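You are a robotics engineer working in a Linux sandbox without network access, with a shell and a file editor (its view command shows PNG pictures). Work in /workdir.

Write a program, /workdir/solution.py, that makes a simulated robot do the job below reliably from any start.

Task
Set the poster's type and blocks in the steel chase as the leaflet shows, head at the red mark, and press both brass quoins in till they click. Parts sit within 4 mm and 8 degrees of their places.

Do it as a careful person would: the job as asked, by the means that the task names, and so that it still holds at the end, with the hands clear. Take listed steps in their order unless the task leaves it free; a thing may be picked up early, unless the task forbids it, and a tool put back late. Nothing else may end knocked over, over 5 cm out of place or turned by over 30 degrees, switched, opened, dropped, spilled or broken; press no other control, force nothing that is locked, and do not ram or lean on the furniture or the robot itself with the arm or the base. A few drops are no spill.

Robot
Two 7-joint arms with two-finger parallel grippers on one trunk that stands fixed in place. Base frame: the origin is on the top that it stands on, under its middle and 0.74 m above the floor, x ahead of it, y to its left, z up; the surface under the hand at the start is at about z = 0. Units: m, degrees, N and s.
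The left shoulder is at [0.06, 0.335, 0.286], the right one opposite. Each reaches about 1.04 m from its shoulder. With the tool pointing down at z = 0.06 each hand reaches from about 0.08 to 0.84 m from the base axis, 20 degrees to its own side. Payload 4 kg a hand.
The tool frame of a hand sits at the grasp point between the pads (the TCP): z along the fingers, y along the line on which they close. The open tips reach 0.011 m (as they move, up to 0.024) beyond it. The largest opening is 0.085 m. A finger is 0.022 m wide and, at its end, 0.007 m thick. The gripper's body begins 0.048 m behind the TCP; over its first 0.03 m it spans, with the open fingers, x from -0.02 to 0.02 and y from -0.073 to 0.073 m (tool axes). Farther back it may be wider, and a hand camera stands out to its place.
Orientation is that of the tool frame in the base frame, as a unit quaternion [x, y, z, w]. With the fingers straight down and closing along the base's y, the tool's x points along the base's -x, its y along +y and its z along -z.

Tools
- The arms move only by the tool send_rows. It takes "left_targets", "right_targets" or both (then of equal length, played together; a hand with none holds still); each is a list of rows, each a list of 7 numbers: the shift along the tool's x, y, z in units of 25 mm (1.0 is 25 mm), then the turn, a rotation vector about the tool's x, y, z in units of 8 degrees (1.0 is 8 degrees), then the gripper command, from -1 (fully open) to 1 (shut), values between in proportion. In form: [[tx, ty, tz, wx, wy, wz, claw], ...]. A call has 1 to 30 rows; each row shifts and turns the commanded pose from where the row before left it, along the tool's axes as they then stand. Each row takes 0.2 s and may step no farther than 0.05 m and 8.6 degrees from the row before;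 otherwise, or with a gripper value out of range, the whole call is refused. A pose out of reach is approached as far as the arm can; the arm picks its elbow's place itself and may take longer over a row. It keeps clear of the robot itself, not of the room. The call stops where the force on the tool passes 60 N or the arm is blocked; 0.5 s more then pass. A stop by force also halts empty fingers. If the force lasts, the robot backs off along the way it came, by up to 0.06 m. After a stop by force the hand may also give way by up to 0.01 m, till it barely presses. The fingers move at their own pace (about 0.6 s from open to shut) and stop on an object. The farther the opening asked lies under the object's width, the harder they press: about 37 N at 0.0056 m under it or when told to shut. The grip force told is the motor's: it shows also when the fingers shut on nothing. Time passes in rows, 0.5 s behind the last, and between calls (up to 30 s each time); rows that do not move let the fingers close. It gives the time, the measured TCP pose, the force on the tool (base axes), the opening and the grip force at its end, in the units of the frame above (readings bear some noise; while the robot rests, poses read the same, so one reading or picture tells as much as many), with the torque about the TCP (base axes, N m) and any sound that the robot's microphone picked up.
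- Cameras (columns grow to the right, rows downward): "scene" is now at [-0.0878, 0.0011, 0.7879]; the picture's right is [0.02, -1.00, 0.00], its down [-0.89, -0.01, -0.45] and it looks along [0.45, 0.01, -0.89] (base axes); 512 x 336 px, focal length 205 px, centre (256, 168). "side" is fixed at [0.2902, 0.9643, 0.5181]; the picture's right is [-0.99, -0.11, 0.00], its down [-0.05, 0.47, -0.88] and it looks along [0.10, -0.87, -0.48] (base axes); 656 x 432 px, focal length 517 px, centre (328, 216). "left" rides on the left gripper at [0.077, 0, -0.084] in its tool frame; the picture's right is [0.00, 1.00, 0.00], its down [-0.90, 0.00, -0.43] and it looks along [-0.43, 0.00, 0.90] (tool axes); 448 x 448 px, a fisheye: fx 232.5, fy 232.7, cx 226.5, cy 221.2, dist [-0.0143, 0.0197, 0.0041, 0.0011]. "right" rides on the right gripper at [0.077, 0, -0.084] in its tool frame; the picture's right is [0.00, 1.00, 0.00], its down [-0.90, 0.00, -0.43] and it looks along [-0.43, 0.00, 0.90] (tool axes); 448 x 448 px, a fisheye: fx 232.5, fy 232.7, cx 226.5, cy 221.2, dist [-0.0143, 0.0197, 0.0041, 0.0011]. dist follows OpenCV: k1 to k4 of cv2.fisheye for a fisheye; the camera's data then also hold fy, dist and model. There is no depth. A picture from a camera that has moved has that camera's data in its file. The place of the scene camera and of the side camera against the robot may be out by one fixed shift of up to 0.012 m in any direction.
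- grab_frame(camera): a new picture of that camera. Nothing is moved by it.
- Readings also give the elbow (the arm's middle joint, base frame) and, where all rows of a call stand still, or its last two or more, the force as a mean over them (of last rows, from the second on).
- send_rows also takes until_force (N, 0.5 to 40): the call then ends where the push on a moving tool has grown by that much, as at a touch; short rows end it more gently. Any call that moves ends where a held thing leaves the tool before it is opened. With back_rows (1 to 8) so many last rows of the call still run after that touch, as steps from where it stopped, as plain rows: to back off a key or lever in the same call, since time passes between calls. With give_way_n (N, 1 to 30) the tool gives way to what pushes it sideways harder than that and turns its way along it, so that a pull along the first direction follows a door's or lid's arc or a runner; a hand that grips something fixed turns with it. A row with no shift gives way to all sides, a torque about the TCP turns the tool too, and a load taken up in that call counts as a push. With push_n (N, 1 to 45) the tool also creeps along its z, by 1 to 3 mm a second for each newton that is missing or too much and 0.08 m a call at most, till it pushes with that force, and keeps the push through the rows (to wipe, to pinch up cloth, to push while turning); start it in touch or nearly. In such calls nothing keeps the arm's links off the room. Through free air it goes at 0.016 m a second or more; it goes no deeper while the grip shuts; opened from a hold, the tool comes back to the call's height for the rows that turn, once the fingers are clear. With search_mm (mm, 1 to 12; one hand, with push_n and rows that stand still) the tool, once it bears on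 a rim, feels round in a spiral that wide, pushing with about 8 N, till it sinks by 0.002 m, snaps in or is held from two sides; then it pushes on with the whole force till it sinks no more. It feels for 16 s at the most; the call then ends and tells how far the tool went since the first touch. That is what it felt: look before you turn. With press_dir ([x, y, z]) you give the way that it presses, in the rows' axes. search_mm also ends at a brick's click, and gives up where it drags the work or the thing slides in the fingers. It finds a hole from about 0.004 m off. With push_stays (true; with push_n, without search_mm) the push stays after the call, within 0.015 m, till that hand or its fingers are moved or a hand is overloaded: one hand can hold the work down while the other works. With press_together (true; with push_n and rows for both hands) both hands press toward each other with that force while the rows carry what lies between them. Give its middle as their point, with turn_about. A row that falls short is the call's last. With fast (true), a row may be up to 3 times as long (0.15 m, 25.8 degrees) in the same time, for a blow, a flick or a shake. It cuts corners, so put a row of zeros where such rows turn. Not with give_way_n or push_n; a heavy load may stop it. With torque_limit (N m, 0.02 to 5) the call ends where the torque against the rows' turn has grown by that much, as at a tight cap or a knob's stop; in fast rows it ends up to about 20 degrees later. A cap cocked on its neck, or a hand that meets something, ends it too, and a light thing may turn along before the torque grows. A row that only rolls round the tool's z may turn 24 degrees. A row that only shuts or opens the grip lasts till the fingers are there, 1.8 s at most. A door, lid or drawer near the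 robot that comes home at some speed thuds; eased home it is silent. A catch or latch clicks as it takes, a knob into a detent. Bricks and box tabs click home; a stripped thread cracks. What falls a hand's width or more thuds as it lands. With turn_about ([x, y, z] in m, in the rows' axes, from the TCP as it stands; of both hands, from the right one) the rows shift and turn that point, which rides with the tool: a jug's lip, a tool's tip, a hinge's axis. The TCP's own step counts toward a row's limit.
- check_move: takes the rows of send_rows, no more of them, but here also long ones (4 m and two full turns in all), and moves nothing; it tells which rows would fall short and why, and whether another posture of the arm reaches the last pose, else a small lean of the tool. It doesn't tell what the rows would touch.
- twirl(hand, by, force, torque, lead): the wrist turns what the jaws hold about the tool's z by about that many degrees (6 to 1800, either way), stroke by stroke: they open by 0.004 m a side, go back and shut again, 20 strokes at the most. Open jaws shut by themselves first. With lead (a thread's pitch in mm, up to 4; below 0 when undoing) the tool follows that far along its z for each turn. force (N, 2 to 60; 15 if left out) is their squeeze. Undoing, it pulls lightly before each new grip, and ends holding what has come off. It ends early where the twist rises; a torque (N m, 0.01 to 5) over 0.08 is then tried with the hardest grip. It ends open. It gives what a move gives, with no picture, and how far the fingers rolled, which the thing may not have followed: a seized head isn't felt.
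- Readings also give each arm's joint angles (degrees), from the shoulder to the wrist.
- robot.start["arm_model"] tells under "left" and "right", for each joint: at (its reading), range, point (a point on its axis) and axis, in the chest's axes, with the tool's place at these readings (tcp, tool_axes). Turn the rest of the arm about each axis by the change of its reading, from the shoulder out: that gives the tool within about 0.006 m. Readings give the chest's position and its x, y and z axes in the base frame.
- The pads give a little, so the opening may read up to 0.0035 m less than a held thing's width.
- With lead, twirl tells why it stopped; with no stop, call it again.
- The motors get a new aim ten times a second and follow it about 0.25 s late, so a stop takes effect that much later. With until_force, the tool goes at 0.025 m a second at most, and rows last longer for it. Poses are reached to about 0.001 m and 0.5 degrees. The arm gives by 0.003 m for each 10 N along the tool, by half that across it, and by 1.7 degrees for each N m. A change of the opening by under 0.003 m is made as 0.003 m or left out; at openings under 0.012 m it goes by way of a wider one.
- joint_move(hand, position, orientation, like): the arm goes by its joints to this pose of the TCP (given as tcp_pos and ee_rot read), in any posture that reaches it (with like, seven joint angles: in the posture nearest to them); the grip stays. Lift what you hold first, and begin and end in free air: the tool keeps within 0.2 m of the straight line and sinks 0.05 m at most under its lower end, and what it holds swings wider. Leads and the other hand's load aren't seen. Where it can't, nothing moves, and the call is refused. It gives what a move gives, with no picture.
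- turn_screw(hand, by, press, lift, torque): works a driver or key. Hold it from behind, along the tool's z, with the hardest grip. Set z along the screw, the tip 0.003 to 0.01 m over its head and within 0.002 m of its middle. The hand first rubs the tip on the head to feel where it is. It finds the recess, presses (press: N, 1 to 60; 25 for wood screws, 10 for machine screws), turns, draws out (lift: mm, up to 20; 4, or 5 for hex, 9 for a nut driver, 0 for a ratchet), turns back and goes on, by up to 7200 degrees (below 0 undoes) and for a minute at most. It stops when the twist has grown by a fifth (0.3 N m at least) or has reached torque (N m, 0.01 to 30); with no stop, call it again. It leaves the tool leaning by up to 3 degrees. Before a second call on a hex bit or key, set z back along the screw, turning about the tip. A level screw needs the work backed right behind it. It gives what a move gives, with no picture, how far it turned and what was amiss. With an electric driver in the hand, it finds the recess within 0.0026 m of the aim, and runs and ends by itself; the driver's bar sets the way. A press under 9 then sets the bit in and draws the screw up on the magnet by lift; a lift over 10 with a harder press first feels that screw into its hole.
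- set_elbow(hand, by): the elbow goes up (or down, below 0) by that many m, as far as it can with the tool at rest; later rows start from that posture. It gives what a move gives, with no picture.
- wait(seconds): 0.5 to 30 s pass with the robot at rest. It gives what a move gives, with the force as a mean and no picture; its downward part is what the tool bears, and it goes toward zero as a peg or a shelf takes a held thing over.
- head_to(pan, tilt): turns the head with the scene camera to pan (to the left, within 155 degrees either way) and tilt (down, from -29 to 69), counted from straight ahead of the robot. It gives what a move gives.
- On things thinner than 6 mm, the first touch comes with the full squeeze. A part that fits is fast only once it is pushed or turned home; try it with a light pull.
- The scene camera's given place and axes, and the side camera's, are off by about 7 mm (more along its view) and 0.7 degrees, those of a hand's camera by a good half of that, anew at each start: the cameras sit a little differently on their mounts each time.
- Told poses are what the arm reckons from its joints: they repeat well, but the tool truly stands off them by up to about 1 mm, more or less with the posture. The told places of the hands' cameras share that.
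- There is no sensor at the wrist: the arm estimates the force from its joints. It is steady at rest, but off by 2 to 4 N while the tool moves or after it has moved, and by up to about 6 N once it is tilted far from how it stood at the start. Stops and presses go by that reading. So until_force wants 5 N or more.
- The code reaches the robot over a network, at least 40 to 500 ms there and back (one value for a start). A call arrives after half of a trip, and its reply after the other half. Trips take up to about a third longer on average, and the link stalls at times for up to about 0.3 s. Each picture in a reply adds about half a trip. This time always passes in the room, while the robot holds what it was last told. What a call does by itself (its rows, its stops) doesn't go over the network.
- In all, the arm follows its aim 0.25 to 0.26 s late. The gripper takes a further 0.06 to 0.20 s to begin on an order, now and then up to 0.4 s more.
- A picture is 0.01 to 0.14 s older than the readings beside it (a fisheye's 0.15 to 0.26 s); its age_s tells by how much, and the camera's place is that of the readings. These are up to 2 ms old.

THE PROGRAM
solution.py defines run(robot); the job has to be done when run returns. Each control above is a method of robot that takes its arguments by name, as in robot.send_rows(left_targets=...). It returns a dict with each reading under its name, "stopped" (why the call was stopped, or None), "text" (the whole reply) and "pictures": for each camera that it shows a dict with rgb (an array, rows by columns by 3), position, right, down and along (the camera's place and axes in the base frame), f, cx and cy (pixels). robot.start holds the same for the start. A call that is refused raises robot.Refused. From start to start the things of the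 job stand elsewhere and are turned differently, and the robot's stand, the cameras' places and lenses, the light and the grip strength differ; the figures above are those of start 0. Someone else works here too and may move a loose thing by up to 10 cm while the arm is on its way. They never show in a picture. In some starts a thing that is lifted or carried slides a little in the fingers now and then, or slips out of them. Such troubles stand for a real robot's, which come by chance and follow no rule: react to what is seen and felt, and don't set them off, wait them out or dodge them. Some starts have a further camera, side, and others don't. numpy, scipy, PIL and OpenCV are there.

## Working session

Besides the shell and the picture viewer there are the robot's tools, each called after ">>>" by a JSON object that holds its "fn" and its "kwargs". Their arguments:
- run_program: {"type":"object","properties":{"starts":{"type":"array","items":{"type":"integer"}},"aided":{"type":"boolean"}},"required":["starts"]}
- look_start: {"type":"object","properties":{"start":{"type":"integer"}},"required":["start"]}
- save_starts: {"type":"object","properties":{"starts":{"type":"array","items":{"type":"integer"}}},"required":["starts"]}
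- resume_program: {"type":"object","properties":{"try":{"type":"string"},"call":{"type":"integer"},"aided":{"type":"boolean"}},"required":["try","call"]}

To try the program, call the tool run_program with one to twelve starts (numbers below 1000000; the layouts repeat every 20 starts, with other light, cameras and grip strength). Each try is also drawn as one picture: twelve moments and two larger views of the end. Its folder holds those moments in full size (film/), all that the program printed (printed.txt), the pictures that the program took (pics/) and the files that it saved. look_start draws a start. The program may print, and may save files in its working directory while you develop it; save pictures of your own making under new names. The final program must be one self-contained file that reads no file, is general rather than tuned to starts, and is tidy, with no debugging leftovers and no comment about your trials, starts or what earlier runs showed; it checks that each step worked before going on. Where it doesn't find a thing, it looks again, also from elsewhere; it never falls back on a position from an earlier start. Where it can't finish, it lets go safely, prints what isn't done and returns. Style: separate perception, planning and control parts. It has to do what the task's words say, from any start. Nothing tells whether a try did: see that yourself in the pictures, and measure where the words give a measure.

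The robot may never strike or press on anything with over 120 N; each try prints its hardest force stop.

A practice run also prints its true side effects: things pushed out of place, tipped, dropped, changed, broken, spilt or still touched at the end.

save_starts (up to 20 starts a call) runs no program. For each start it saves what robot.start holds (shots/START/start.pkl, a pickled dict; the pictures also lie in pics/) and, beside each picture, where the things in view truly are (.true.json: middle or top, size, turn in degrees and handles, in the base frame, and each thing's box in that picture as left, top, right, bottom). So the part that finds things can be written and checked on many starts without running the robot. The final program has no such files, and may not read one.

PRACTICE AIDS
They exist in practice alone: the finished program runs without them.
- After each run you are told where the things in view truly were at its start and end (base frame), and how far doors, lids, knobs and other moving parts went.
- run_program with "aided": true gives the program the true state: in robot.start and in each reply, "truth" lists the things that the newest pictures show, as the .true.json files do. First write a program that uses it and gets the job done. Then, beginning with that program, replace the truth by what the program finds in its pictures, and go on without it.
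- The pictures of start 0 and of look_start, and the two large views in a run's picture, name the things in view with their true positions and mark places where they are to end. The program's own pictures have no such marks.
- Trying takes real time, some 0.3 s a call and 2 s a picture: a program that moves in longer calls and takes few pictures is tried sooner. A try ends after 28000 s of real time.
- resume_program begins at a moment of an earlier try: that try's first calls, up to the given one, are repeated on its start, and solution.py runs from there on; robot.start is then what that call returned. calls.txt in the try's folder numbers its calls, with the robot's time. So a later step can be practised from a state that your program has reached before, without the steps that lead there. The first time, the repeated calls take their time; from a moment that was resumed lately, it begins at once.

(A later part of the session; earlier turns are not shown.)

```bash
cd /workdir; cat src/d_find.py src/e_arm.py
```

```text
# ---- Finding the parts ----

# Each material's shades as a line through (red over green, green over blue, brightness), all as
# logarithms and with the board's wood rendered as WOOD.
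WOOD = np.array([200, 168, 118], np.float32)
PALETTE = {
    TABLE: [(-0.04, 0.11, -0.8), (-0.04, 0.12, -0.2)],
    PALE: [(0.18, 0.37, -0.6), (0.16, 0.33, 0.1), (0.02, 0.25, 0.28)],
    BROWN: [(0.27, 0.35, -0.5), (0.31, 0.5, -0.2), (0.39, 0.64, -1.1), (0.28, 0.48, -1.3)],
    INK: [(0.06, 0.04, -0.85), (0.12, 0.1, -1.5), (-0.02, 0.05, -1.3)],
    BLUE: [(-0.05, -0.1, 0.1), (-0.21, -0.33, -0.55)],
    GREEN: [(-0.13, 0.15, 0.15), (-0.35, 0.31, -0.5)],
    BRASS: [(-0.04, 0.3, 0.38), (0.06, 0.52, 0.35), (0.22, 0.8, 0.1), (0.27, 0.88, -0.6), (0.35, 1.1, -1.2)]}
SHADE_SPREAD = np.array([0.035, 0.06, 0.25], np.float32)

Sighting = namedtuple("Sighting", "quality shape frame")
CREDIBLE, SURE = 0.64, 0.74


def materials(view):
    """For each pixel, how likely it shows each material of the palette."""
    light = cv2.GaussianBlur(view.image, (0, 0), 0.6) * WOOD / view.camera.wood + 10
    red, green, blue = np.moveaxis(np.log(light / (WOOD[1] + 10)), -1, 0)
    shades = np.stack([red - green, green - blue, green], axis=-1) / SHADE_SPREAD
    square, likely = (shades ** 2).sum(2), []
    for line in PALETTE.values():
        line, nearest = np.array(line, np.float32) / SHADE_SPREAD, np.inf
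        for start, way in zip(line, np.diff(line, axis=0)):
            along = shades @ way - start @ way
            share = np.clip(along / (way @ way), 0, 1)
            nearest = np.minimum(nearest, start @ start - shades @ (2 * start) + share * (share * (way @ way) - 2 * along))
        likely.append(np.exp(-np.minimum(square + nearest, 60) / 2))
    likely = np.stack(likely, axis=-1) / (sum(likely) + 0.004)[..., None]
    glare = np.clip((view.image[..., :2].min(2) - 218) / 16, 0, 0.9)
    likely[..., [PALE, BRASS]] = np.maximum(likely[..., [PALE, BRASS]], glare[..., None])
    return likely


def edge_field(image, blur):
    """Thin edges, smoothed to a height of one, as complex numbers whose angle is twice their direction."""
    smooth = cv2.GaussianBlur(image, (0, 0), 0.8)
    level = 4 * (cv2.blur(smooth.mean(2), (5, 5)) + 25)
    across, down = (cv2.Sobel(smooth, cv2.CV_32F, *order) / level[..., None] for order in ((1, 0), (0, 1)))
    doubled = -((across + 1j * down) ** 2).sum(2)
    thin = cv2.Canny((2000 * across).astype(np.int16), (2000 * down).astype(np.int16), 30, 30, L2gradient=True) > 0
    field = thin * np.clip((np.sqrt(np.abs(doubled)) - 0.035) / 0.06, 0, 1) * doubled / (np.abs(doubled) + 1e-9)
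    return (ndimage.gaussian_filter(field, blur) * 2.4 * blur).astype(np.complex64)


def picture_edges(view):
    return edge_field(view.image, 1.5)


def likeness(shape, frames, views):
    """For each pose, how well the pictures show the shape's materials and its edges there (0 to 1 each)."""
    (points, normals, material, area), edges = shape.surface(), shape.edges(6)
    everything = np.vstack([points, edges.points, edges.points + edges.along]).T.astype(np.float32)
    first, second = len(points), len(points) + len(edges.points)
    sums = np.zeros((4, len(frames)))
    for view in views:
        seen = (inverse(view.frame) @ frames).astype(np.float32)
        columns, rows = view.lens(*(seen[:, :3, :3] @ everything + seen[:, :3, 3:]).transpose(1, 0, 2))
        height, width = view.open.shape
        cells = (np.clip(rows[:, :second] + 0.5, 0, height - 1).astype(int) * width
                 + np.clip(columns[:, :second] + 0.5, 0, width - 1).astype(int))
        shown = view.open.take(cells) / np.linalg.norm(seen[:, :3, 3], axis=1, keepdims=True)
        toward = unit(-np.einsum("kij,ki->kj", seen[:, :3, :3], seen[:, :3, 3]))
        weight = np.maximum(toward @ normals.T - 0.15, 0) * area * shown[:, :first]
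        agreement = materials(view).take(cells[:, :first] * len(PALETTE) + material)
        faces = (toward @ edges.face.T > 0).astype(int) + (toward @ edges.other_face.T > 0)
        visible = (faces + edges.outer > 1) * shown[:, first:]
        course = columns[:, second:] - columns[:, first:second] - 1j * (rows[:, second:] - rows[:, first:second])
        support = (picture_edges(view).take(cells[:, first:]) * course ** 2).real / (np.abs(course) ** 2 + 1e-6)
        sums += [each.sum(1) for each in (weight * agreement, visible * support, weight, visible)]
    return sums[:2] / (sums[2:] + 1e-3)


def settled(shape, frames, ground):
    """The poses raised or lowered until the shape's lowest corner is at the given height."""
    frames = frames.copy()
    frames[..., 2, 3] = ground - (frames[..., 2, :3] @ shape.bulk.points().reshape(-1, 3).T).min(-1)
    return frames


def climb(shape, frames, views):
    """Improves on the best of the poses by ever smaller random changes."""
    random = np.random.default_rng(0)
    spread = np.array([2.5, 2.5, 3, *(np.minimum(7, 170 / np.hypot(*np.delete(shape.half, i))) for i in range(3))])
    for scale in (1, 1, 0.7, 0.5, 0.35):
        steps = random.normal(size=(14, len(frames), 6)) * spread * scale
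        changes = np.tile(np.eye(4), (15, len(frames), 1, 1))
        changes[1:, :, :3, 3] = steps[..., :3]
        changes[1:, :, :3, :3] = Rotation.from_rotvec(
            steps[..., 3:].reshape(-1, 3), degrees=True).as_matrix().reshape(14, -1, 3, 3)
        frames = (frames @ changes).reshape(-1, 4, 4)
        frames = frames[np.argsort(-likeness(shape, frames, views).sum(0))[:5]]
    return frames[0]


def figure_match(shape, frame, views):
    """How well the dark parts of the top follow the shape's figure, from -1 to 1."""
    points, normals, _, _ = shape.surface()
    points = points[(normals[:, 2] > 0) & (np.abs(points[:, :2]) < 0.85 * shape.half[:2]).all(1)]
    shade, inked = [0, 0.1], [1, 0]
    for view in views:
        pixels = view.project(apply(frame, points))
        shown = view.shows(pixels)
        if shown.any() and unit(view.eye - frame[:3, 3]) @ frame[:3, 2] > 0.3:
            red = np.log(np.maximum(view.sample(pixels[None])[0, shown, 0], 5))
            shade += list(red.mean() - red)
            inked += list(shape.inked(points[shown]))
    return np.corrcoef(shade, inked)[0, 1]


def examine(shape, guess, views, others, slack=(3, 3, 3, 6, 6, 6)):
    """Fits the shape near the guess and rates the fit from 0 to 1."""
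    frame = fit_edges(shape, guess, views, slack, others)
    support, count = edge_support(shape, frame, views, others)
    quality = math.sqrt(support * min(count / 40, 1) * likeness(shape, frame[None], views)[0, 0])
    if shape.figure and not shape.relief:
        frame = max(frame, frame @ turn(180 * Z), key=lambda way: figure_match(shape, way, views))
    if shape.figure:
        quality *= 0.6 + 0.5 * min(figure_match(shape, frame, views) if frame[2, 2] > 0.5 else 0.5, 0.8)
    return Sighting(quality, shape, frame)


def find_in_hand(shape, hold, view):
    """How the part sits between the fingers now, where it may have slid or swung since it was gripped."""
    flat = np.abs(hold[:3, 1]) > 0.7
    slack = np.concatenate([np.where(flat, 0.5, 1.5), np.where(flat, 3, 0.3)])
    seen = examine(shape, view.tool @ inverse(hold), [view], None, slack)
    if seen.quality < SURE + 0.08:
        steps = itertools.product(np.arange(-8, 9, 2), np.arange(-2, 11, 2), np.arange(-30, 31, 3))
        frames = np.array([view.tool @ shift(x, 0, z + 16) @ turn(pitch * Y) @ shift(z=-16) @ inverse(hold)
                           for x, z, pitch in steps])
        slid = examine(shape, frames[likeness(shape, frames, [view]).sum(0).argmax()], [view], None, slack)
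        seen = slid if slid.quality > seen.quality + 0.03 else seen
    return inverse(seen.frame) @ view.tool


def best_views(views, point, count=4):
    """The nearest views that show the point and what lies round it."""
    ring = point + 18 * np.array([X, Y, -X, -Y])
    showing = [view for view in views if view.shows(view.project(ring)).sum() > 2]
    showing.sort(key=lambda view: np.linalg.norm(view.eye - point))
    return [view for view in showing[:count] if np.linalg.norm(view.eye - point) < 460]


def identify(shapes, guess, views, others, ground):
    """Sightings of those of the shapes that might lie about where the guess is, in any posture."""
    lattice, sightings = np.linspace(-6, 6, 4), []
    for rarity in range(3):
        tries = []
        for shape in shapes:
            yaws = (-5, 0, 5) if shape.is_stick else range(0, 360, 15)
            places = np.array([guess @ shift(x, y) @ turn(yaw * Z) for x in lattice for y in lattice for yaw in yaws])
            for posture in shape.postures[rarity]:
                frames = settled(shape, places @ posture, ground)
                scores = likeness(shape, frames, views).sum(0)
                tries.append((scores.max(), shape, frames[np.argsort(-scores)[:8]]))
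        for _, shape, frames in sorted(tries, key=lambda each: -each[0])[:4]:
            quality, _, frame = examine(shape, climb(shape, frames, views), views, others)
            afloat = abs(frame[2, 3] - settled(shape, frame, ground)[2, 3])
            sightings.append(Sighting(quality * np.interp(afloat, (9, 20), (1, 0.6)), shape, frame))
        if max(sighting.quality for sighting in sightings) > (SURE if not shapes[0].is_quoin or rarity else 1):
            break
    return sightings


class Plan:
    """Several pictures merged into a map of what shows at one height over the table."""

    CELL = 2

    def __init__(self, views, height):
        self.grid = table_grid(self.CELL, height)
        self.materials = self.edges = self.weight = 0
        for view in views:
            pixels = view.project(self.grid).astype(np.float32)
            steepness = (view.eye[2] - height) / np.linalg.norm(view.eye - self.grid, axis=2)
            weight = (view.shows(pixels) * (steepness > 0.5) * steepness ** 4).astype(np.float32)
            self.materials += weight[..., None] * cv2.remap(materials(view), pixels, None, cv2.INTER_NEAREST)
            self.edges += weight * edge_field(view.sample(pixels), 1.0)
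            self.weight += weight
        self.materials /= self.weight[..., None] + 0.02
        self.edges /= self.weight + 0.02

    def cells(self, points):
        return np.round((points[..., :2] - self.grid[0, 0, :2]) / self.CELL).astype(np.int32)

    def at(self, layer, points):
        cells = np.clip(self.cells(points), 0, np.array(layer.shape) - 1)
        return layer[cells[..., 0], cells[..., 1]]

    def covered(self, boxes, margin):
        mask = np.zeros(self.weight.shape, np.uint8)
        for corners in Boxes(boxes.frames, boxes.halves + margin).points():
            cv2.fillConvexPoly(mask, cv2.convexHull(self.cells(corners)[:, ::-1]), 1)
        return mask > 0

    def rectangles(self, half, kinds, allowed, known):
        """Poses of free-lying rectangles of the given materials, the most convincing first."""
        reach = int(np.hypot(*half) / self.CELL) + 14
        x, y = self.CELL * np.mgrid[-reach:reach + 1, -reach:reach + 1]
        stuff = np.minimum(self.materials[..., kinds].sum(2), 4 * cv2.blur(self.materials[..., kinds[0]], (11, 11)))
        if PALE not in kinds:
            disc = cv2.getStructuringElement(cv2.MORPH_ELLIPSE, (min(half) + 18,) * 2)
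            too_large = cv2.erode(np.uint8(cv2.blur(stuff, (7, 7)) > 0.35), disc)
            allowed = allowed & (cv2.dilate(too_large, disc, iterations=2) == 0)
        ground = np.maximum(self.materials[..., [TABLE, PALE]].sum(2), self.covered(known, 6))
        yaws, scores = np.arange(0, 180, min(15, 260 / max(half))), []
        for yaw in np.radians(yaws):
            local = (x + 1j * y) * np.exp(-1j * yaw)
            beyond = np.abs(local.real) - half[0], np.abs(local.imag) - half[1]
            inside, ring = np.maximum(*beyond) < 0, np.abs(np.maximum(*beyond) - 17) < 3
            ends, sides = (np.maximum(1 - np.abs(a) / self.CELL, 0) * (b < 0) for a, b in (beyond, beyond[::-1]))
            course = (self.edges * np.complex64(np.exp(2j * yaw))).real.copy()
            outlined = np.maximum(cv2.filter2D(course, -1, (ends - sides) / (ends + sides).sum()), 0)
            free = np.clip(2.5 * cv2.filter2D(ground, -1, ring / ring.sum()) - 1, 0, 1)
            scores.append(free * cv2.filter2D(stuff, -1, inside / inside.sum()) * (outlined + 0.3 * (PALE not in kinds)))
        best = np.max(scores, axis=0) * allowed
        peaks = np.argwhere((best == ndimage.maximum_filter(best, 11)) & (best > 0.12))
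        peaks = sorted(map(tuple, peaks), key=lambda peak: -best[peak])
        return [shift(*self.grid[peak]) @ turn(yaws[np.argmax([score[peak] for score in scores])] * Z)
                for peak in peaks[:60]]


# Shapes that look alike from above, with the half size and materials of what shows.
FAMILIES = [((FISH,), (36, 27), [BLUE]), ((FERN,), (36, 27), [GREEN]),
            ((T, N, I, R, P, E, L, A, S, STAR), (13, 20), [BROWN, INK]), ((QUOIN,), (22, 9), [BRASS]),
            ((LONG_STICK,), (79, 7), [PALE]), ((SHORT_STICK,), (7, 27), [PALE]), ((FISH, FERN), (32, 14), [BROWN])]


def find_parts(wanted, views, known, near=None, ground=4.0):
    """Sightings of the wanted shapes, clear of the known boxes and, if given, near a point."""
    plan, wanted, found = Plan(views, ground + 17), list(wanted), []
    allowed = True if near is None else np.linalg.norm((plan.grid - near)[..., :2], axis=2) < 150
    for family, half, kinds in FAMILIES:
        shapes = [shape for shape in family if shape in wanted]
        if not shapes:
            continue
        sightings, misses, standing = [], 0, known.only(known.halves[:, 2] > 3)
        count, taken = sum(shape in family for shape in wanted), plan.covered(standing, 0) & (ground < 12)
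        for guess in plan.rectangles(half, kinds, allowed & ~taken, known):
            nearest = best_views(views, guess[:3, 3])
            if count and misses < 5 and len(nearest) > 1 and not taken[tuple(plan.cells(guess[:3, 3]))]:
                here = identify(shapes, guess, nearest, known, ground)
                best = max(here, key=lambda sighting: sighting.quality)
                sightings += here
                count, misses = count - (best.quality > SURE), misses + (best.quality < CREDIBLE)
                taken |= plan.covered(best.shape.solid.at(best.frame), 2) & (best.quality > CREDIBLE)
        for sighting in sorted(sightings, key=lambda each: -each.quality):
            body = sighting.shape.solid.at(sighting.frame)
            if sighting.quality > CREDIBLE and sighting.shape in wanted and body.gap(known) > -3:
                wanted.remove(sighting.shape)
                found.append(sighting)
                known = Boxes.joined([known, body])
    return found


# ---- What is known of the bench ----

ROBOT_POSTS = Boxes.spanning(((-70, 70), (-70, 70), (0, 800)), ((5, 115), (280, 390), (0, 340)),
                             ((5, 115), (-390, -280), (0, 340)))
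TABLE_TOP = Boxes.spanning(((-500, 1500), (-1500, 1500), (-100, 0)))


def find_board(plan, chase):
    """The pose and half size of the board that the chase lies on."""
    pale = (plan.materials[..., PALE] > 0.5) | plan.covered(CHASE.solid.at(chase), 12)
    patches, _ = ndimage.label(ndimage.binary_opening(ndimage.binary_fill_holes(pale), np.ones((27, 27))))
    wood = plan.grid[patches == patches[tuple(plan.cells(chase[:3, 3]))]]
    middle, _, yaw = cv2.minAreaRect(wood[:, :2].astype(np.float32))
    board = shift(*middle) @ turn((yaw + 90 * round((heading(chase[:3, 0]) - yaw) / 90)) * Z)
    return board, np.abs(apply(inverse(board), wood)).max(0)[:2]


def find_leaflet(plan, far_edge):
    """The leaflet as a slab that leans back behind the board's far edge."""
    along = np.arange(-420, 420, 2.0)
    covers_table = plan.at(plan.materials[..., TABLE], apply(far_edge, along[:, None] * X + 45 * Y)) < 0.7
    runs, _ = ndimage.label(ndimage.binary_closing(covers_table, np.ones(9)))
    longest = along[runs == np.argmax(np.bincount(runs, covers_table))]
    return Boxes.spanning(((longest[0] - 5, longest[-1] + 5), (0, 150), (0, 330))).at(
        far_edge @ shift(0, 12) @ turn(-30 * X))


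class Bench:
    """The chase, the parts and whatever else is in the way, as last seen."""

    def __init__(self, chase, views):
        self.chase, self.loose, self.seated = chase, [], {}
        self.plan = Plan(views, BOARD_TOP)
        self.board, self.board_half = find_board(self.plan, chase)
        x, y = self.board_half
        standing = Boxes.joined([ROBOT_POSTS, find_leaflet(self.plan, self.board @ shift(0, y)),
                                 Boxes.spanning(((-x, x), (-y, y), (-50, BOARD_TOP))).at(self.board)])
        self.fixtures = Boxes.joined([TABLE_TOP, standing])
        self.explained = ((self.plan.materials[..., TABLE] > 0.7) | self.plan.covered(standing, 15)
                          | (self.plan.grid[..., 0] < 100))
        self.clutter = None

    def add(self, parts):
        """Takes note of loose parts; what remains unexplained on the table counts as clutter."""
        self.loose += parts
        self.explained |= self.plan.covered(self.things(), 15)
        clutter = cv2.morphologyEx(np.uint8(~self.explained), cv2.MORPH_OPEN, np.ones((15, 15)))
        clutter = cv2.morphologyEx(clutter, cv2.MORPH_CLOSE, np.ones((41, 41))) > 0
        self.clutter = Plan.CELL * (ndimage.distance_transform_edt(clutter) - ndimage.distance_transform_edt(~clutter))

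    def forget(self, *parts):
        self.loose = [each for each in self.loose if not any(each is part for part in parts)]

    def missing(self):
        """The shapes of the forme that are neither seated nor known to lie anywhere."""
        shapes = sum(LEAFLET, [])
        for part in [*self.loose, *self.seated.values()]:
            shapes.remove(part.shape)
        return shapes

    def follow_chase(self, view, others=None):
        self.chase = fit_edges(CHASE, self.chase, [view], (2, 2, 0.02, 0.002, 0.002, 1), others, (7, 4, 2, 1.5))

    def recheck(self, part, views):
        """Fits a loose part afresh; returns it, or forgets it if it is not about where it was."""
        self.forget(part)
        others = self.things()
        again = examine(part.shape, part.frame, views, others)
        if again.quality < SURE + 0.08:
            again = max(again, examine(part.shape, climb(part.shape, np.array([part.frame] * 12), views), views, others),
                        key=lambda sighting: sighting.quality)
        if again.quality < CREDIBLE:
            return None
        self.loose.append(again)
        return again

    def things(self, without=None):
        """The chase and the parts as boxes."""
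        parts = [part for part in [*self.loose, *self.seated.values()] if part is not without]
        return Boxes.joined([CHASE.bulk.at(self.chase)] + [part.shape.bulk.at(part.frame) for part in parts])

    def obstacles(self, without=None):
        return Boxes.joined([self.things(without), self.fixtures])

    def depth_in_clutter(self, points):
        """How far each point lies within the ground plan of things of unknown height."""
        return self.plan.at(self.clutter, points)


# ======================================================================================
# Planning
# ======================================================================================

DOWN = turn(180 * Y)
ROW_LENGTH, ROW_TURN = 36.0, 7.5


def tool_pose(place, yaw, lean=(0, 0, 0)):
    """The tool pointing down, turned about the vertical and then leant by a level rotation vector."""
    return shift(*place) @ turn(lean) @ turn(yaw * Z) @ DOWN


def yaw_and_lean(tool):
    lean = swing(-Z, tool[:3, 2])
    return heading(-(turn(-lean) @ tool)[:3, 0]), lean


def straight(start, end, step=ROW_LENGTH, angle=ROW_TURN):
    """Evenly spaced poses after start, up to end."""
    between = offset(start, end)
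    count = max(1, math.ceil(max(np.linalg.norm(between[:3]) / step, np.linalg.norm(between[3:]) / angle)))
    return [nudged(start, between * (i + 1) / count) for i in range(count)]


class Reach:
    """What one arm can do with its elbow up."""

    ROLL_LIMIT = 165

    def __init__(self, model, chest):
        points = apply(chest, 1000 * np.array(model["point"] + [model["tcp"]]))
        self.shoulder = points[1]
        self.upper, self.fore, self.hand = (np.linalg.norm(points[i + 2] - points[i]) for i in (1, 3, 5))
        self.roll_sign = np.sign(np.dot(model["axis"][6], model["tool_axes"][2]))
        self.nearest, self.farthest = self._span(model["range"][3][1] - 3), self._span(model["range"][3][0] + 22)

    def _span(self, bend):
        return math.sqrt(self.upper ** 2 + self.fore ** 2 + 2 * self.upper * self.fore * math.cos(math.radians(bend)))

    def wrist(self, tool):
        return tool[:3, 3] - self.hand * tool[:3, 2]

    def elbow(self, tool):
        way = self.wrist(tool) - self.shoulder
        span = np.linalg.norm(way)
        along = (span ** 2 + self.upper ** 2 - self.fore ** 2) / (2 * span)
        upward = unit(Z - way * way[2] / span ** 2)
        return self.shoulder + along * way / span + math.sqrt(max(self.upper ** 2 - along ** 2, 0)) * upward

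    def roll(self, tool):
        """The last joint's turn about the tool's z; zero with the camera away from the elbow."""
        return -heading((self.wrist(tool) - self.elbow(tool)) @ tool[:3, :3])

    def allows(self, tool):
        wrist = self.wrist(tool)
        if not self.nearest <= np.linalg.norm(wrist - self.shoulder) <= self.farthest:
            return False
        forearm = unit(wrist - self.elbow(tool))
        bend = swing(forearm, tool[:3, 2])
        downward = bend @ unit(np.cross(Z, wrist - self.shoulder))
        return 10 < np.linalg.norm(bend) < 108 and downward > 5 and abs(self.roll(tool)) < self.ROLL_LIMIT

    def sweep(self, start, end, roll, turning=(0, 1)):
        """Poses from start to end that keep off the shoulder and turn the way the last joint can.

        `roll` is that joint's turn at the start, `turning` the stretch of the way over which the tool turns."""
        (yaw, lean), (end_yaw, end_lean) = yaw_and_lean(start), yaw_and_lean(end)
        bearing = heading(self.wrist(end) - self.shoulder) - heading(self.wrist(start) - self.shoulder)
        expected = wrapped(bearing) - (self.roll(end) - roll)
        spin = expected + wrapped(end_yaw - yaw - expected)
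        shares, poses = np.linspace(0, 1, 25), [start]
        for share, turned in zip(shares[1:], np.interp(shares[1:], turning, (0, 1))):
            tool = tool_pose(start[:3, 3] + share * (end[:3, 3] - start[:3, 3]), yaw + turned * spin,
                             lean + turned * (end_lean - lean))
            way = self.wrist(tool) - self.shoulder
            lacking = math.sqrt(max(self.nearest ** 2 - way[2] ** 2, 0)) - np.linalg.norm(way[:2])
            poses.append(shift(*max(lacking, 0) * unit(way[:2])) @ tool)
        steps = np.array([apart(a, b) for a, b in zip(poses, poses[1:])]) / (ROW_LENGTH, ROW_TURN)
        done = np.concatenate([[0], np.cumsum(steps.max(1) + 1e-6)])
        marks = np.interp(np.linspace(0, done[-1], math.ceil(done[-1]) + 1)[1:-1], done, range(len(poses)))
        return [nudged(poses[int(mark)], mark % 1 * offset(poses[int(mark)], poses[int(mark) + 1]))
                for mark in marks] + [end]
```

```bash
cd /workdir; cat src/f_plan.py src/g_ctl.py
```

```text
# ---- Where each part goes ----

# A part's place in the chase when all is pushed up to the head and to the left. `beside` is the
# height of what stands left of it; a part that `closes` its line has to enter a tight gap.
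Slot = namedtuple("Slot", "shape place beside closes")


def lay_out():
    slots, y = [], CHASE.inner[1]
    for line in LEAFLET:
        x, beside = -CHASE.inner[0], CHASE.rim
        for index, shape in enumerate(line):
            width, length, height = shape.half
            if shape.is_quoin:
                place = np.mean(CHASE.quoin_marks[index][:2]), (y - CHASE.inner[1]) / 2, height
            else:
                place = x + width, y - length, height
            slots.append(Slot(shape, place, beside, index == len(line) - 1 and not shape.is_quoin))
            x, beside = x + 2 * width, 2 * height
        y -= 2 * line[0].half[1]
    return slots


SLOTS = lay_out()


def is_upright(part):
    return part.frame[2, 2] > 0.75


def equal_poses(part):
    return [part.frame, part.frame @ turn(180 * Z)] if part.shape.reversible else [part.frame]


def misfit(part, slot, chase):
    """The vector of six by which the part is off the slot."""
    return min((offset(chase @ shift(*slot.place), frame) for frame in equal_poses(part)),
               key=lambda error: np.linalg.norm(error[3:]))


def is_home(error, slot):
    sideways = 3.0 if slot.closes or slot.shape.is_quoin else 1.2
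    return abs(error[0]) < sideways and abs(error[1]) < (1.8 if slot.shape.is_quoin else 1.2) and abs(error[5]) < 3


def levelled(shape, frame):
    """The pose without any slope that is too slight to tell from none."""
    up = frame[2, :3] * (np.abs(frame[2, :3]) * np.maximum(shape.half, 12) > 1.0)
    return frame @ turn(swing(unit(up), frame[2, :3]))


def near_foot(slot):
    """Whether a finger behind the part would stand over the chase's rim."""
    return slot.place[1] - slot.shape.half[1] < 25 - CHASE.inner[1]


# ---- Choosing grips and ways ----

# `hold` is the tool's pose in the frame of the part, which lies at `frame`; `goal` is where the part
# is put down to be taken afresh, or None if it goes into the chase.
Move = namedtuple("Move", "cost arm part frame hold width opening goal")
HOVER, CARRY_HEIGHT, SIDE_ROOM, LET_GO = 45.0, 44.0, 3.0, 5.0
QUARTER_TURNS = [pose(rotation) for rotation in Rotation.create_group("O").as_matrix().round()]


def hold_at(tip, width, spin=0, pitch=0):
    """The tool's pose with the finger tips, that far apart, round the given point."""
    return shift(*tip) @ turn(pitch * Y) @ turn(spin * Z) @ DOWN @ shift(z=-tip_reach(width))


def seating_holds(slot):
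    """Holds from head to foot that keep the pads clear of the part's neighbours, each with its cost."""
    (_, right), (_, head), (_, top) = slot.shape.spans[-1]
    aside, height = max(PAD_HALF_WIDTH + 1.5 - right, 0), top - 10
    if near_foot(slot) or (slot.closes and aside):
        height = max(height, CHASE.rim + 1.5 - slot.shape.half[2] - 6 * slot.shape.is_stick)
    for spin, pitch in itertools.product((0, 180), (0,) if right < 16 else (0, -14, 14)):
        yield abs(pitch) / 2, hold_at((aside, 0, height + abs(pitch) / 12), 2 * head, spin, pitch), 2 * head


class Planner:
    """Chooses grips, resting places and ways that keep clear of what is known."""

    def __init__(self, arms):
        self.arms, self.bench = arms, None

    def room(self, body, obstacles):
        """The gap round a body; clutter counts as a steep heap."""
        points = body.points(3)
        heap = np.minimum(1.9 * self.bench.depth_in_clutter(points) + 25, 290)
        return min(body.gap(obstacles, 12), (points[..., 2] - heap).min())

    def risk(self, arm, tool, openings, obstacles):
        """The cost of having the hand at this pose, or infinity where it cannot be."""
        if not (arm.reach.allows(tool) and arm.reach.allows(tool @ shift(z=-HOVER))):
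            return math.inf
        bodies = [hand_body(opening).at(tool) for opening in openings]
        room = min(self.room(body, obstacles) for body in bodies)
        if room < 1:
            return math.inf
        points = bodies[0].points(3)
        over_clutter = ((self.bench.depth_in_clutter(points) > -15) & (points[..., 2] < 170)).any()
        stretch = np.linalg.norm(arm.reach.wrist(tool) - arm.reach.shoulder)
        return 6 / room + 40 * over_clutter + (arm.reach.roll(tool) / 85) ** 4 + (stretch / 470) ** 4

    def grasp(self, arm, part, frame, hold, width, obstacles, cost):
        """The move that comes round the part with the fingers well apart or, failing that, only just."""
        for opening, dearer in ((min(width + 15, WIDE_OPEN), 0), (width + 8, 5)):
            risk = self.risk(arm, frame @ hold, (opening, width), obstacles)
            if risk < math.inf:
                return [Move(cost + dearer + risk + 3 * arm.parked, arm, part, frame, hold, width, opening, None)]
        return []

    def seating_moves(self, part, slot, arms, obstacles):
        """Grasps of an upright part with which it can go straight into the chase."""
        seat = self.bench.chase @ shift(*slot.place)
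        for arm, (cost, hold, width) in itertools.product(arms, seating_holds(slot)):
            if all(arm.reach.allows(seat @ shift(0, -back) @ hold) for back in (0, 45)):
                for frame in equal_poses(part):
                    way, spin = apart(frame, seat)
                    effort = cost + way / 100 + spin / 60 + (arm.reach.roll(seat @ hold) / 85) ** 4
                    yield from self.grasp(arm, part, levelled(part.shape, frame), hold, width, obstacles, effort)

    def staging_grasps(self, part, arms, obstacles, tipping):
        """Grasps that carry the part as it lies or tip it a quarter turn toward upright, each with the posture after."""
        frame = levelled(part.shape, part.frame)
        up = np.argmax(np.abs(frame[2, :3]))
        for axes in QUARTER_TURNS:
            (width, length, height), face = np.abs(part.shape.half @ axes[:3, :3]), axes[2, :3]
            if axes[up, 2] * frame[2, up] <= 0 or 2 * length > WIDE_OPEN - 8 or (face[1] and part.shape.is_quoin):
                continue
            if tipping:
                slants = [(side, side * pitch, 0) for side in (-1, 1) for pitch in (35, 45, 55) if side == face[0] or face[2] < 0]
            else:
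                slants = [(0, pitch, 0) for pitch in (0, -15, 15, -30, 30, -42, 42)] + [(0, 0, -14), (0, 0, 14)]
            for (side, pitch, askew), depth, arm in itertools.product(slants, (11, 6), arms):
                lean = math.radians(abs(pitch))
                z = max(height - depth, PAD_HALF_WIDTH * math.sin(lean) + 2.2 - height)
                x = side * max(width - depth, PAD_HALF_WIDTH * math.cos(lean) + 2.2 - width)
                hold = axes @ turn(askew * X) @ hold_at((x, 0, z), 2 * length, 0, pitch)
                for move in self.grasp(arm, part, frame, hold, 2 * length, obstacles, abs(pitch) / 10 + abs(askew) + 11 - depth):
                    yield move, turn(-90 * side * Y) @ inverse(axes)

    def outlook(self, part, slot, arm, obstacles):
        """The cost of the best grasp that would take the part on from where it lies."""
        if is_upright(part):
            return min((move.cost for move in self.seating_moves(part, slot, self.arms, obstacles)), default=math.inf)
        return 42 + min((move.cost for move, _ in self.staging_grasps(part, [arm], obstacles, True)), default=math.inf)

    def resting_spots(self, part, arm):
        """The points on the board that are roomy and easy for the arm, each with its cost."""
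        things, radius = self.bench.things(part), np.hypot(*part.shape.half[:2])
        x, y = self.bench.board_half - radius - 8
        spots = []
        for spot in apply(self.bench.board, [(a, b, BOARD_TOP) for a in np.linspace(-x, x, 29) for b in np.linspace(-y, y, 9)]):
            room = Boxes(shift(*spot)[None], np.array([[0, 0, 60]])).gap(things, radius + 45) - radius
            if room > 5:
                strain = max(abs(np.linalg.norm((spot - arm.reach.shoulder)[:2]) - 400) - 60, 0) / 8
                ways = np.linalg.norm(spot - part.frame[:3, 3]) + np.linalg.norm(spot - self.bench.chase[:3, 3])
                spots.append((120 / room + strain + ways / 120, spot))
        return sorted(spots, key=lambda each: each[0])[:24:2]

    def staging_moves(self, part, slot, obstacles, tipping):
        """Moves that put the part down on a free spot where it can be taken better."""
        spots = {arm: self.resting_spots(part, arm) for arm in self.arms}
        for move, posture in sorted(self.staging_grasps(part, self.arms, obstacles, tipping), key=lambda each: each[0].cost)[:12]:
            options = []
            for (cost, spot), yaw in itertools.product(spots[move.arm], range(0, 360, 24)):
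                goal = settled(part.shape, shift(*spot) @ turn(yaw * Z) @ posture, BOARD_TOP + 0.6)
                cost += self.risk(move.arm, goal @ move.hold, (move.width + 10,), obstacles)
                if cost < math.inf:
                    options.append((cost + apart(move.frame @ move.hold, goal @ move.hold)[1] / 60, goal))
            best = move._replace(cost=math.inf)
            for cost, goal in sorted(options, key=lambda each: each[0])[:60]:
                if move.cost + cost + (8 if goal[2, 2] > 0.8 else 55) < best.cost:
                    cost += move.cost + self.outlook(part._replace(frame=goal), slot, move.arm, obstacles)
                    best = move._replace(cost=cost, goal=goal) if cost < best.cost else best
            if best.cost < math.inf:
                yield best

    def next_move(self, parts, slot):
        """Straight into the chase if one of the parts allows it with ease, otherwise by way of a free spot."""
        moves = [move for part in filter(is_upright, parts)
                 for move in self.seating_moves(part, slot, self.arms, self.bench.obstacles(part))]
        for tipping, part in itertools.product((True, False), parts):
            if not any(move.cost < (30 if move.goal is None else 60) for move in moves):
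                moves += itertools.islice(self.staging_moves(part, slot, self.bench.obstacles(part), tipping), 3)
        return min(moves, key=lambda move: move.cost, default=None)

    def release_point(self, slot, hold, width):
        """How far short of its slot, and how high, the fingers have room to let the part go."""
        obstacles, seat = self.bench.things(), self.bench.chase @ shift(*slot.place)
        farthest = 0 if slot.shape.is_quoin else min(slot.place[1] - slot.shape.half[1] + CHASE.inner[1] - 3, 26)
        body = Boxes.joined([hand_body(width), hand_body(width + LET_GO)]).at(hold)
        for lift in np.arange(0.6, 9):
            for back in np.linspace(min(farthest, 11), farthest, 9):
                if body.at(seat @ shift(0, -back, lift)).gap(obstacles, 3) > 0.5:
                    return min(back + 1, farthest), lift
        return None

    def ways(self, arm, end, load=None):
        """Clear paths for the tool: up to carrying height, across, and down again."""
        body = hand_body(arm.asked_opening if load is None else round(arm.opening))
        body = body if load is None else Boxes.joined([body, load])
        obstacles = self.bench.obstacles() if self.bench else None
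        for height, turning in itertools.product(CARRY_HEIGHT + np.array([0, 50, 130, 220]), ((0, 1), (0.6, 1), (0, 0.4))):
            first, last = (shift(z=max(height - body.at(tool).points()[..., 2].min(), 0)) @ tool for tool in (arm.tool, end))
            across = arm.reach.sweep(first, last, arm.roll, turning)
            if not self.bench or all(self.room(body.at(tool), obstacles) > 4 for tool in across[:-1]):
                yield straight(arm.tool, first) + across + straight(last, end)

    def viewpoints(self, arm, point, height, roll):
        """Tool poses that put the camera over the point, those nearest the given wrist roll first."""
        poses = []
        outward = unit((point - arm.reach.shoulder) * (1, 1, 0))
        for farther, yaw in itertools.product((0, 50, 100), range(0, 360, 15)):
            tool = tool_pose((0, 0, 0), yaw)
            tool = shift(*(point[0], point[1], height) + farther * outward - apply(tool, CAMERA_PLACE)) @ tool
            if arm.reach.allows(tool):
                poses.append((abs(arm.reach.roll(tool) - roll) + 3 * farther, tool))
        for _, tool in sorted(poses, key=lambda each: each[0]):
            if not self.bench or self.room(hand_body(WIDE_OPEN).at(tool), self.bench.fixtures) > 10:
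                yield tool


def entry(slot, back, lift):
    """The part's poses, from its slot, on the way in: down, then left against its neighbour.

    A part that closes a line finds its neighbour with the left end lowered while the right end
    is still above the rim, and only then sinks."""
    if slot.shape.is_quoin:
        return [shift(0, 0, 19), shift(0, 0, lift)]
    if not slot.closes:
        return [shift(SIDE_ROOM, -back, 27), shift(SIDE_ROOM, -back, lift + 0.5), shift(-0.3, -back, lift)]
    right = CHASE.rim + 4.5
    left = min(slot.beside - 4.5, right)
    middle, slope = (left + right) / 2, turn(-Y * math.degrees((right - left) / (2 * slot.shape.half[0])))
    return [shift(SIDE_ROOM, -back, 27) @ slope, shift(SIDE_ROOM, -back, middle) @ slope, shift(-0.5, -back, middle) @ slope,
            shift(-0.2, -back, max(min(left, 8), lift)), shift(0.4, -back, lift)]


def pushes(part, slot, chase):
    """Start and end poses of the shut fingers for each push that brings the part home."""
    error, (width, length, height) = misfit(part, slot, chase), part.shape.half
    seat, skew = chase @ shift(*slot.place), abs(math.sin(math.radians(error[5])))
    tip = max(height - 4, CHASE.rim + 0.5 - height if near_foot(slot) else -height)
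    margin, strokes = 3.5 + PAD_HALF_WIDTH * skew, []
    if error[0] > 1.2 and not slot.closes:
        reach = width + PAD_HALF_WIDTH
        strokes.append([(error[0] + reach + margin, error[1], tip), (reach - 0.4, error[1], tip)])
    reach = length + PAD_THICKNESS
    strokes.append([(0, error[1] - reach - margin, tip), (0, 0.6 - reach, tip)])
    return [[seat @ hold_at(point, 0) for point in stroke] for stroke in strokes]


# ======================================================================================
# Control
# ======================================================================================


class Setback(Exception):
    """A step did not work out; the job goes on from what is then seen."""

    def __init__(self, reason, where=None):
        super().__init__(reason)
        self.where = where


class Rig:
    """The robot with its two arms, and its latest readings."""

    def __init__(self, robot):
        self.robot, self.reading = robot, robot.start
        chest = pose(np.array(robot.start["chest axes"]).T, 1000 * np.array(robot.start["chest position"]))
        self.arms = [Arm(self, side, Reach(robot.start["arm_model"][side], chest)) for side in ("left", "right")]
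        self.head = Camera()

    def call(self, control, **arguments):
        try:
            reply = getattr(self.robot, control)(**arguments)
        except self.robot.Refused as refusal:
            raise Setback(f"{control} was refused: {refusal}") from refusal
        if "left_tcp_pos" in reply:
            self.reading = reply
        return reply

    def limbs(self, looking=None):
        """The robot's links as rods (start, end, radius), without the hand that looks."""
        rods = [((0, 0, 0), (0, 0, 300), 65)]
        for arm in self.arms:
            shoulder, wrist = arm.reach.shoulder, arm.reach.wrist(arm.tool)
            rods += [(shoulder * (1, 1, 0), shoulder, 52), (shoulder, arm.elbow, 62), (arm.elbow, wrist, 56)]
            if arm is not looking:
                rods.append((wrist, arm.tool[:3, 3], 85))
        return rods

    def head_view(self):
        return View(self.call("grab_frame", camera="scene")["pictures"]["scene"], self.head, self.limbs())


class Arm:
    """One arm with its gripper and camera."""

    def __init__(self, rig, side, reach):
        self.rig, self.side, self.reach = rig, side, reach
        self.camera = Camera()
        self.asked_opening, self.parked = WIDE_OPEN, False

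    def read(self, name):
        return np.array(self.rig.reading[f"{self.side}_{name}"], float)

    @property
    def tool(self):
        return pose(Rotation.from_quat(self.read("ee_rot")).as_matrix(), 1000 * self.read("tcp_pos"))

    @property
    def elbow(self):
        return 1000 * self.read("elbow")

    @property
    def opening(self):
        return 1000 * float(self.read("grip_width"))

    @property
    def roll(self):
        return self.reach.roll_sign * self.read("joint angles")[6]

    def rows(self, poses):
        claw = float(np.clip(1 - 2 * self.asked_opening / WIDE_OPEN, -1, 1))
        steps = [offset(a, b) / (25, 25, 25, 8, 8, 8) for a, b in zip([self.tool] + poses, poses)]
        return {f"{self.side}_targets": [step.tolist() + [claw] for step in steps]}

    def can_follow(self, poses):
        chosen = np.unique(np.linspace(0, len(poses) - 1, 30).round().astype(int))
        return "fall short" not in self.rig.call("check_move", **self.rows([poses[i] for i in chosen]))["text"]

    def follow(self, poses, **options):
        """Moves through the poses; returns why it stopped early, or None."""
        for chosen in np.array_split(np.array(poses), math.ceil(len(poses) / 28)):
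            rows = self.rows(straight(self.tool, chosen[0], 48, 8.4) + list(chosen[1:]))
            reply = self.rig.call("send_rows", **rows, **options)
            distance, angle = apart(self.tool, chosen[-1])
            if reply["stopped"] or distance > 6 or angle > 4:
                return reply["stopped"] or "the arm fell short"
        return None

    def must_follow(self, poses):
        stopped = self.follow(poses)
        if stopped:
            raise Setback(stopped)

    def creep(self, corners):
        """Moves slowly from pose to pose until something resists; returns why it stopped, or None."""
        poses = [each for a, b in zip([self.tool] + corners, corners) for each in straight(a, b, 4, 1.5) + [b]]
        return self.follow(poses, until_force=10)

    def grip(self, opening):
        self.asked_opening = opening
        self.follow([self.tool])

    def raise_elbow(self):
        sag = self.reach.elbow(self.tool) - self.elbow
        if np.linalg.norm(sag) > 140 and self.tool[2, 3] > 55:
            self.rig.call("set_elbow", hand=self.side, by=sag[2] / 1000)

    def view(self):
        picture = self.rig.call("grab_frame", camera=self.side)["pictures"][self.side]
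        return View(picture, self.camera, self.rig.limbs(self), self.tool, self.opening)
```

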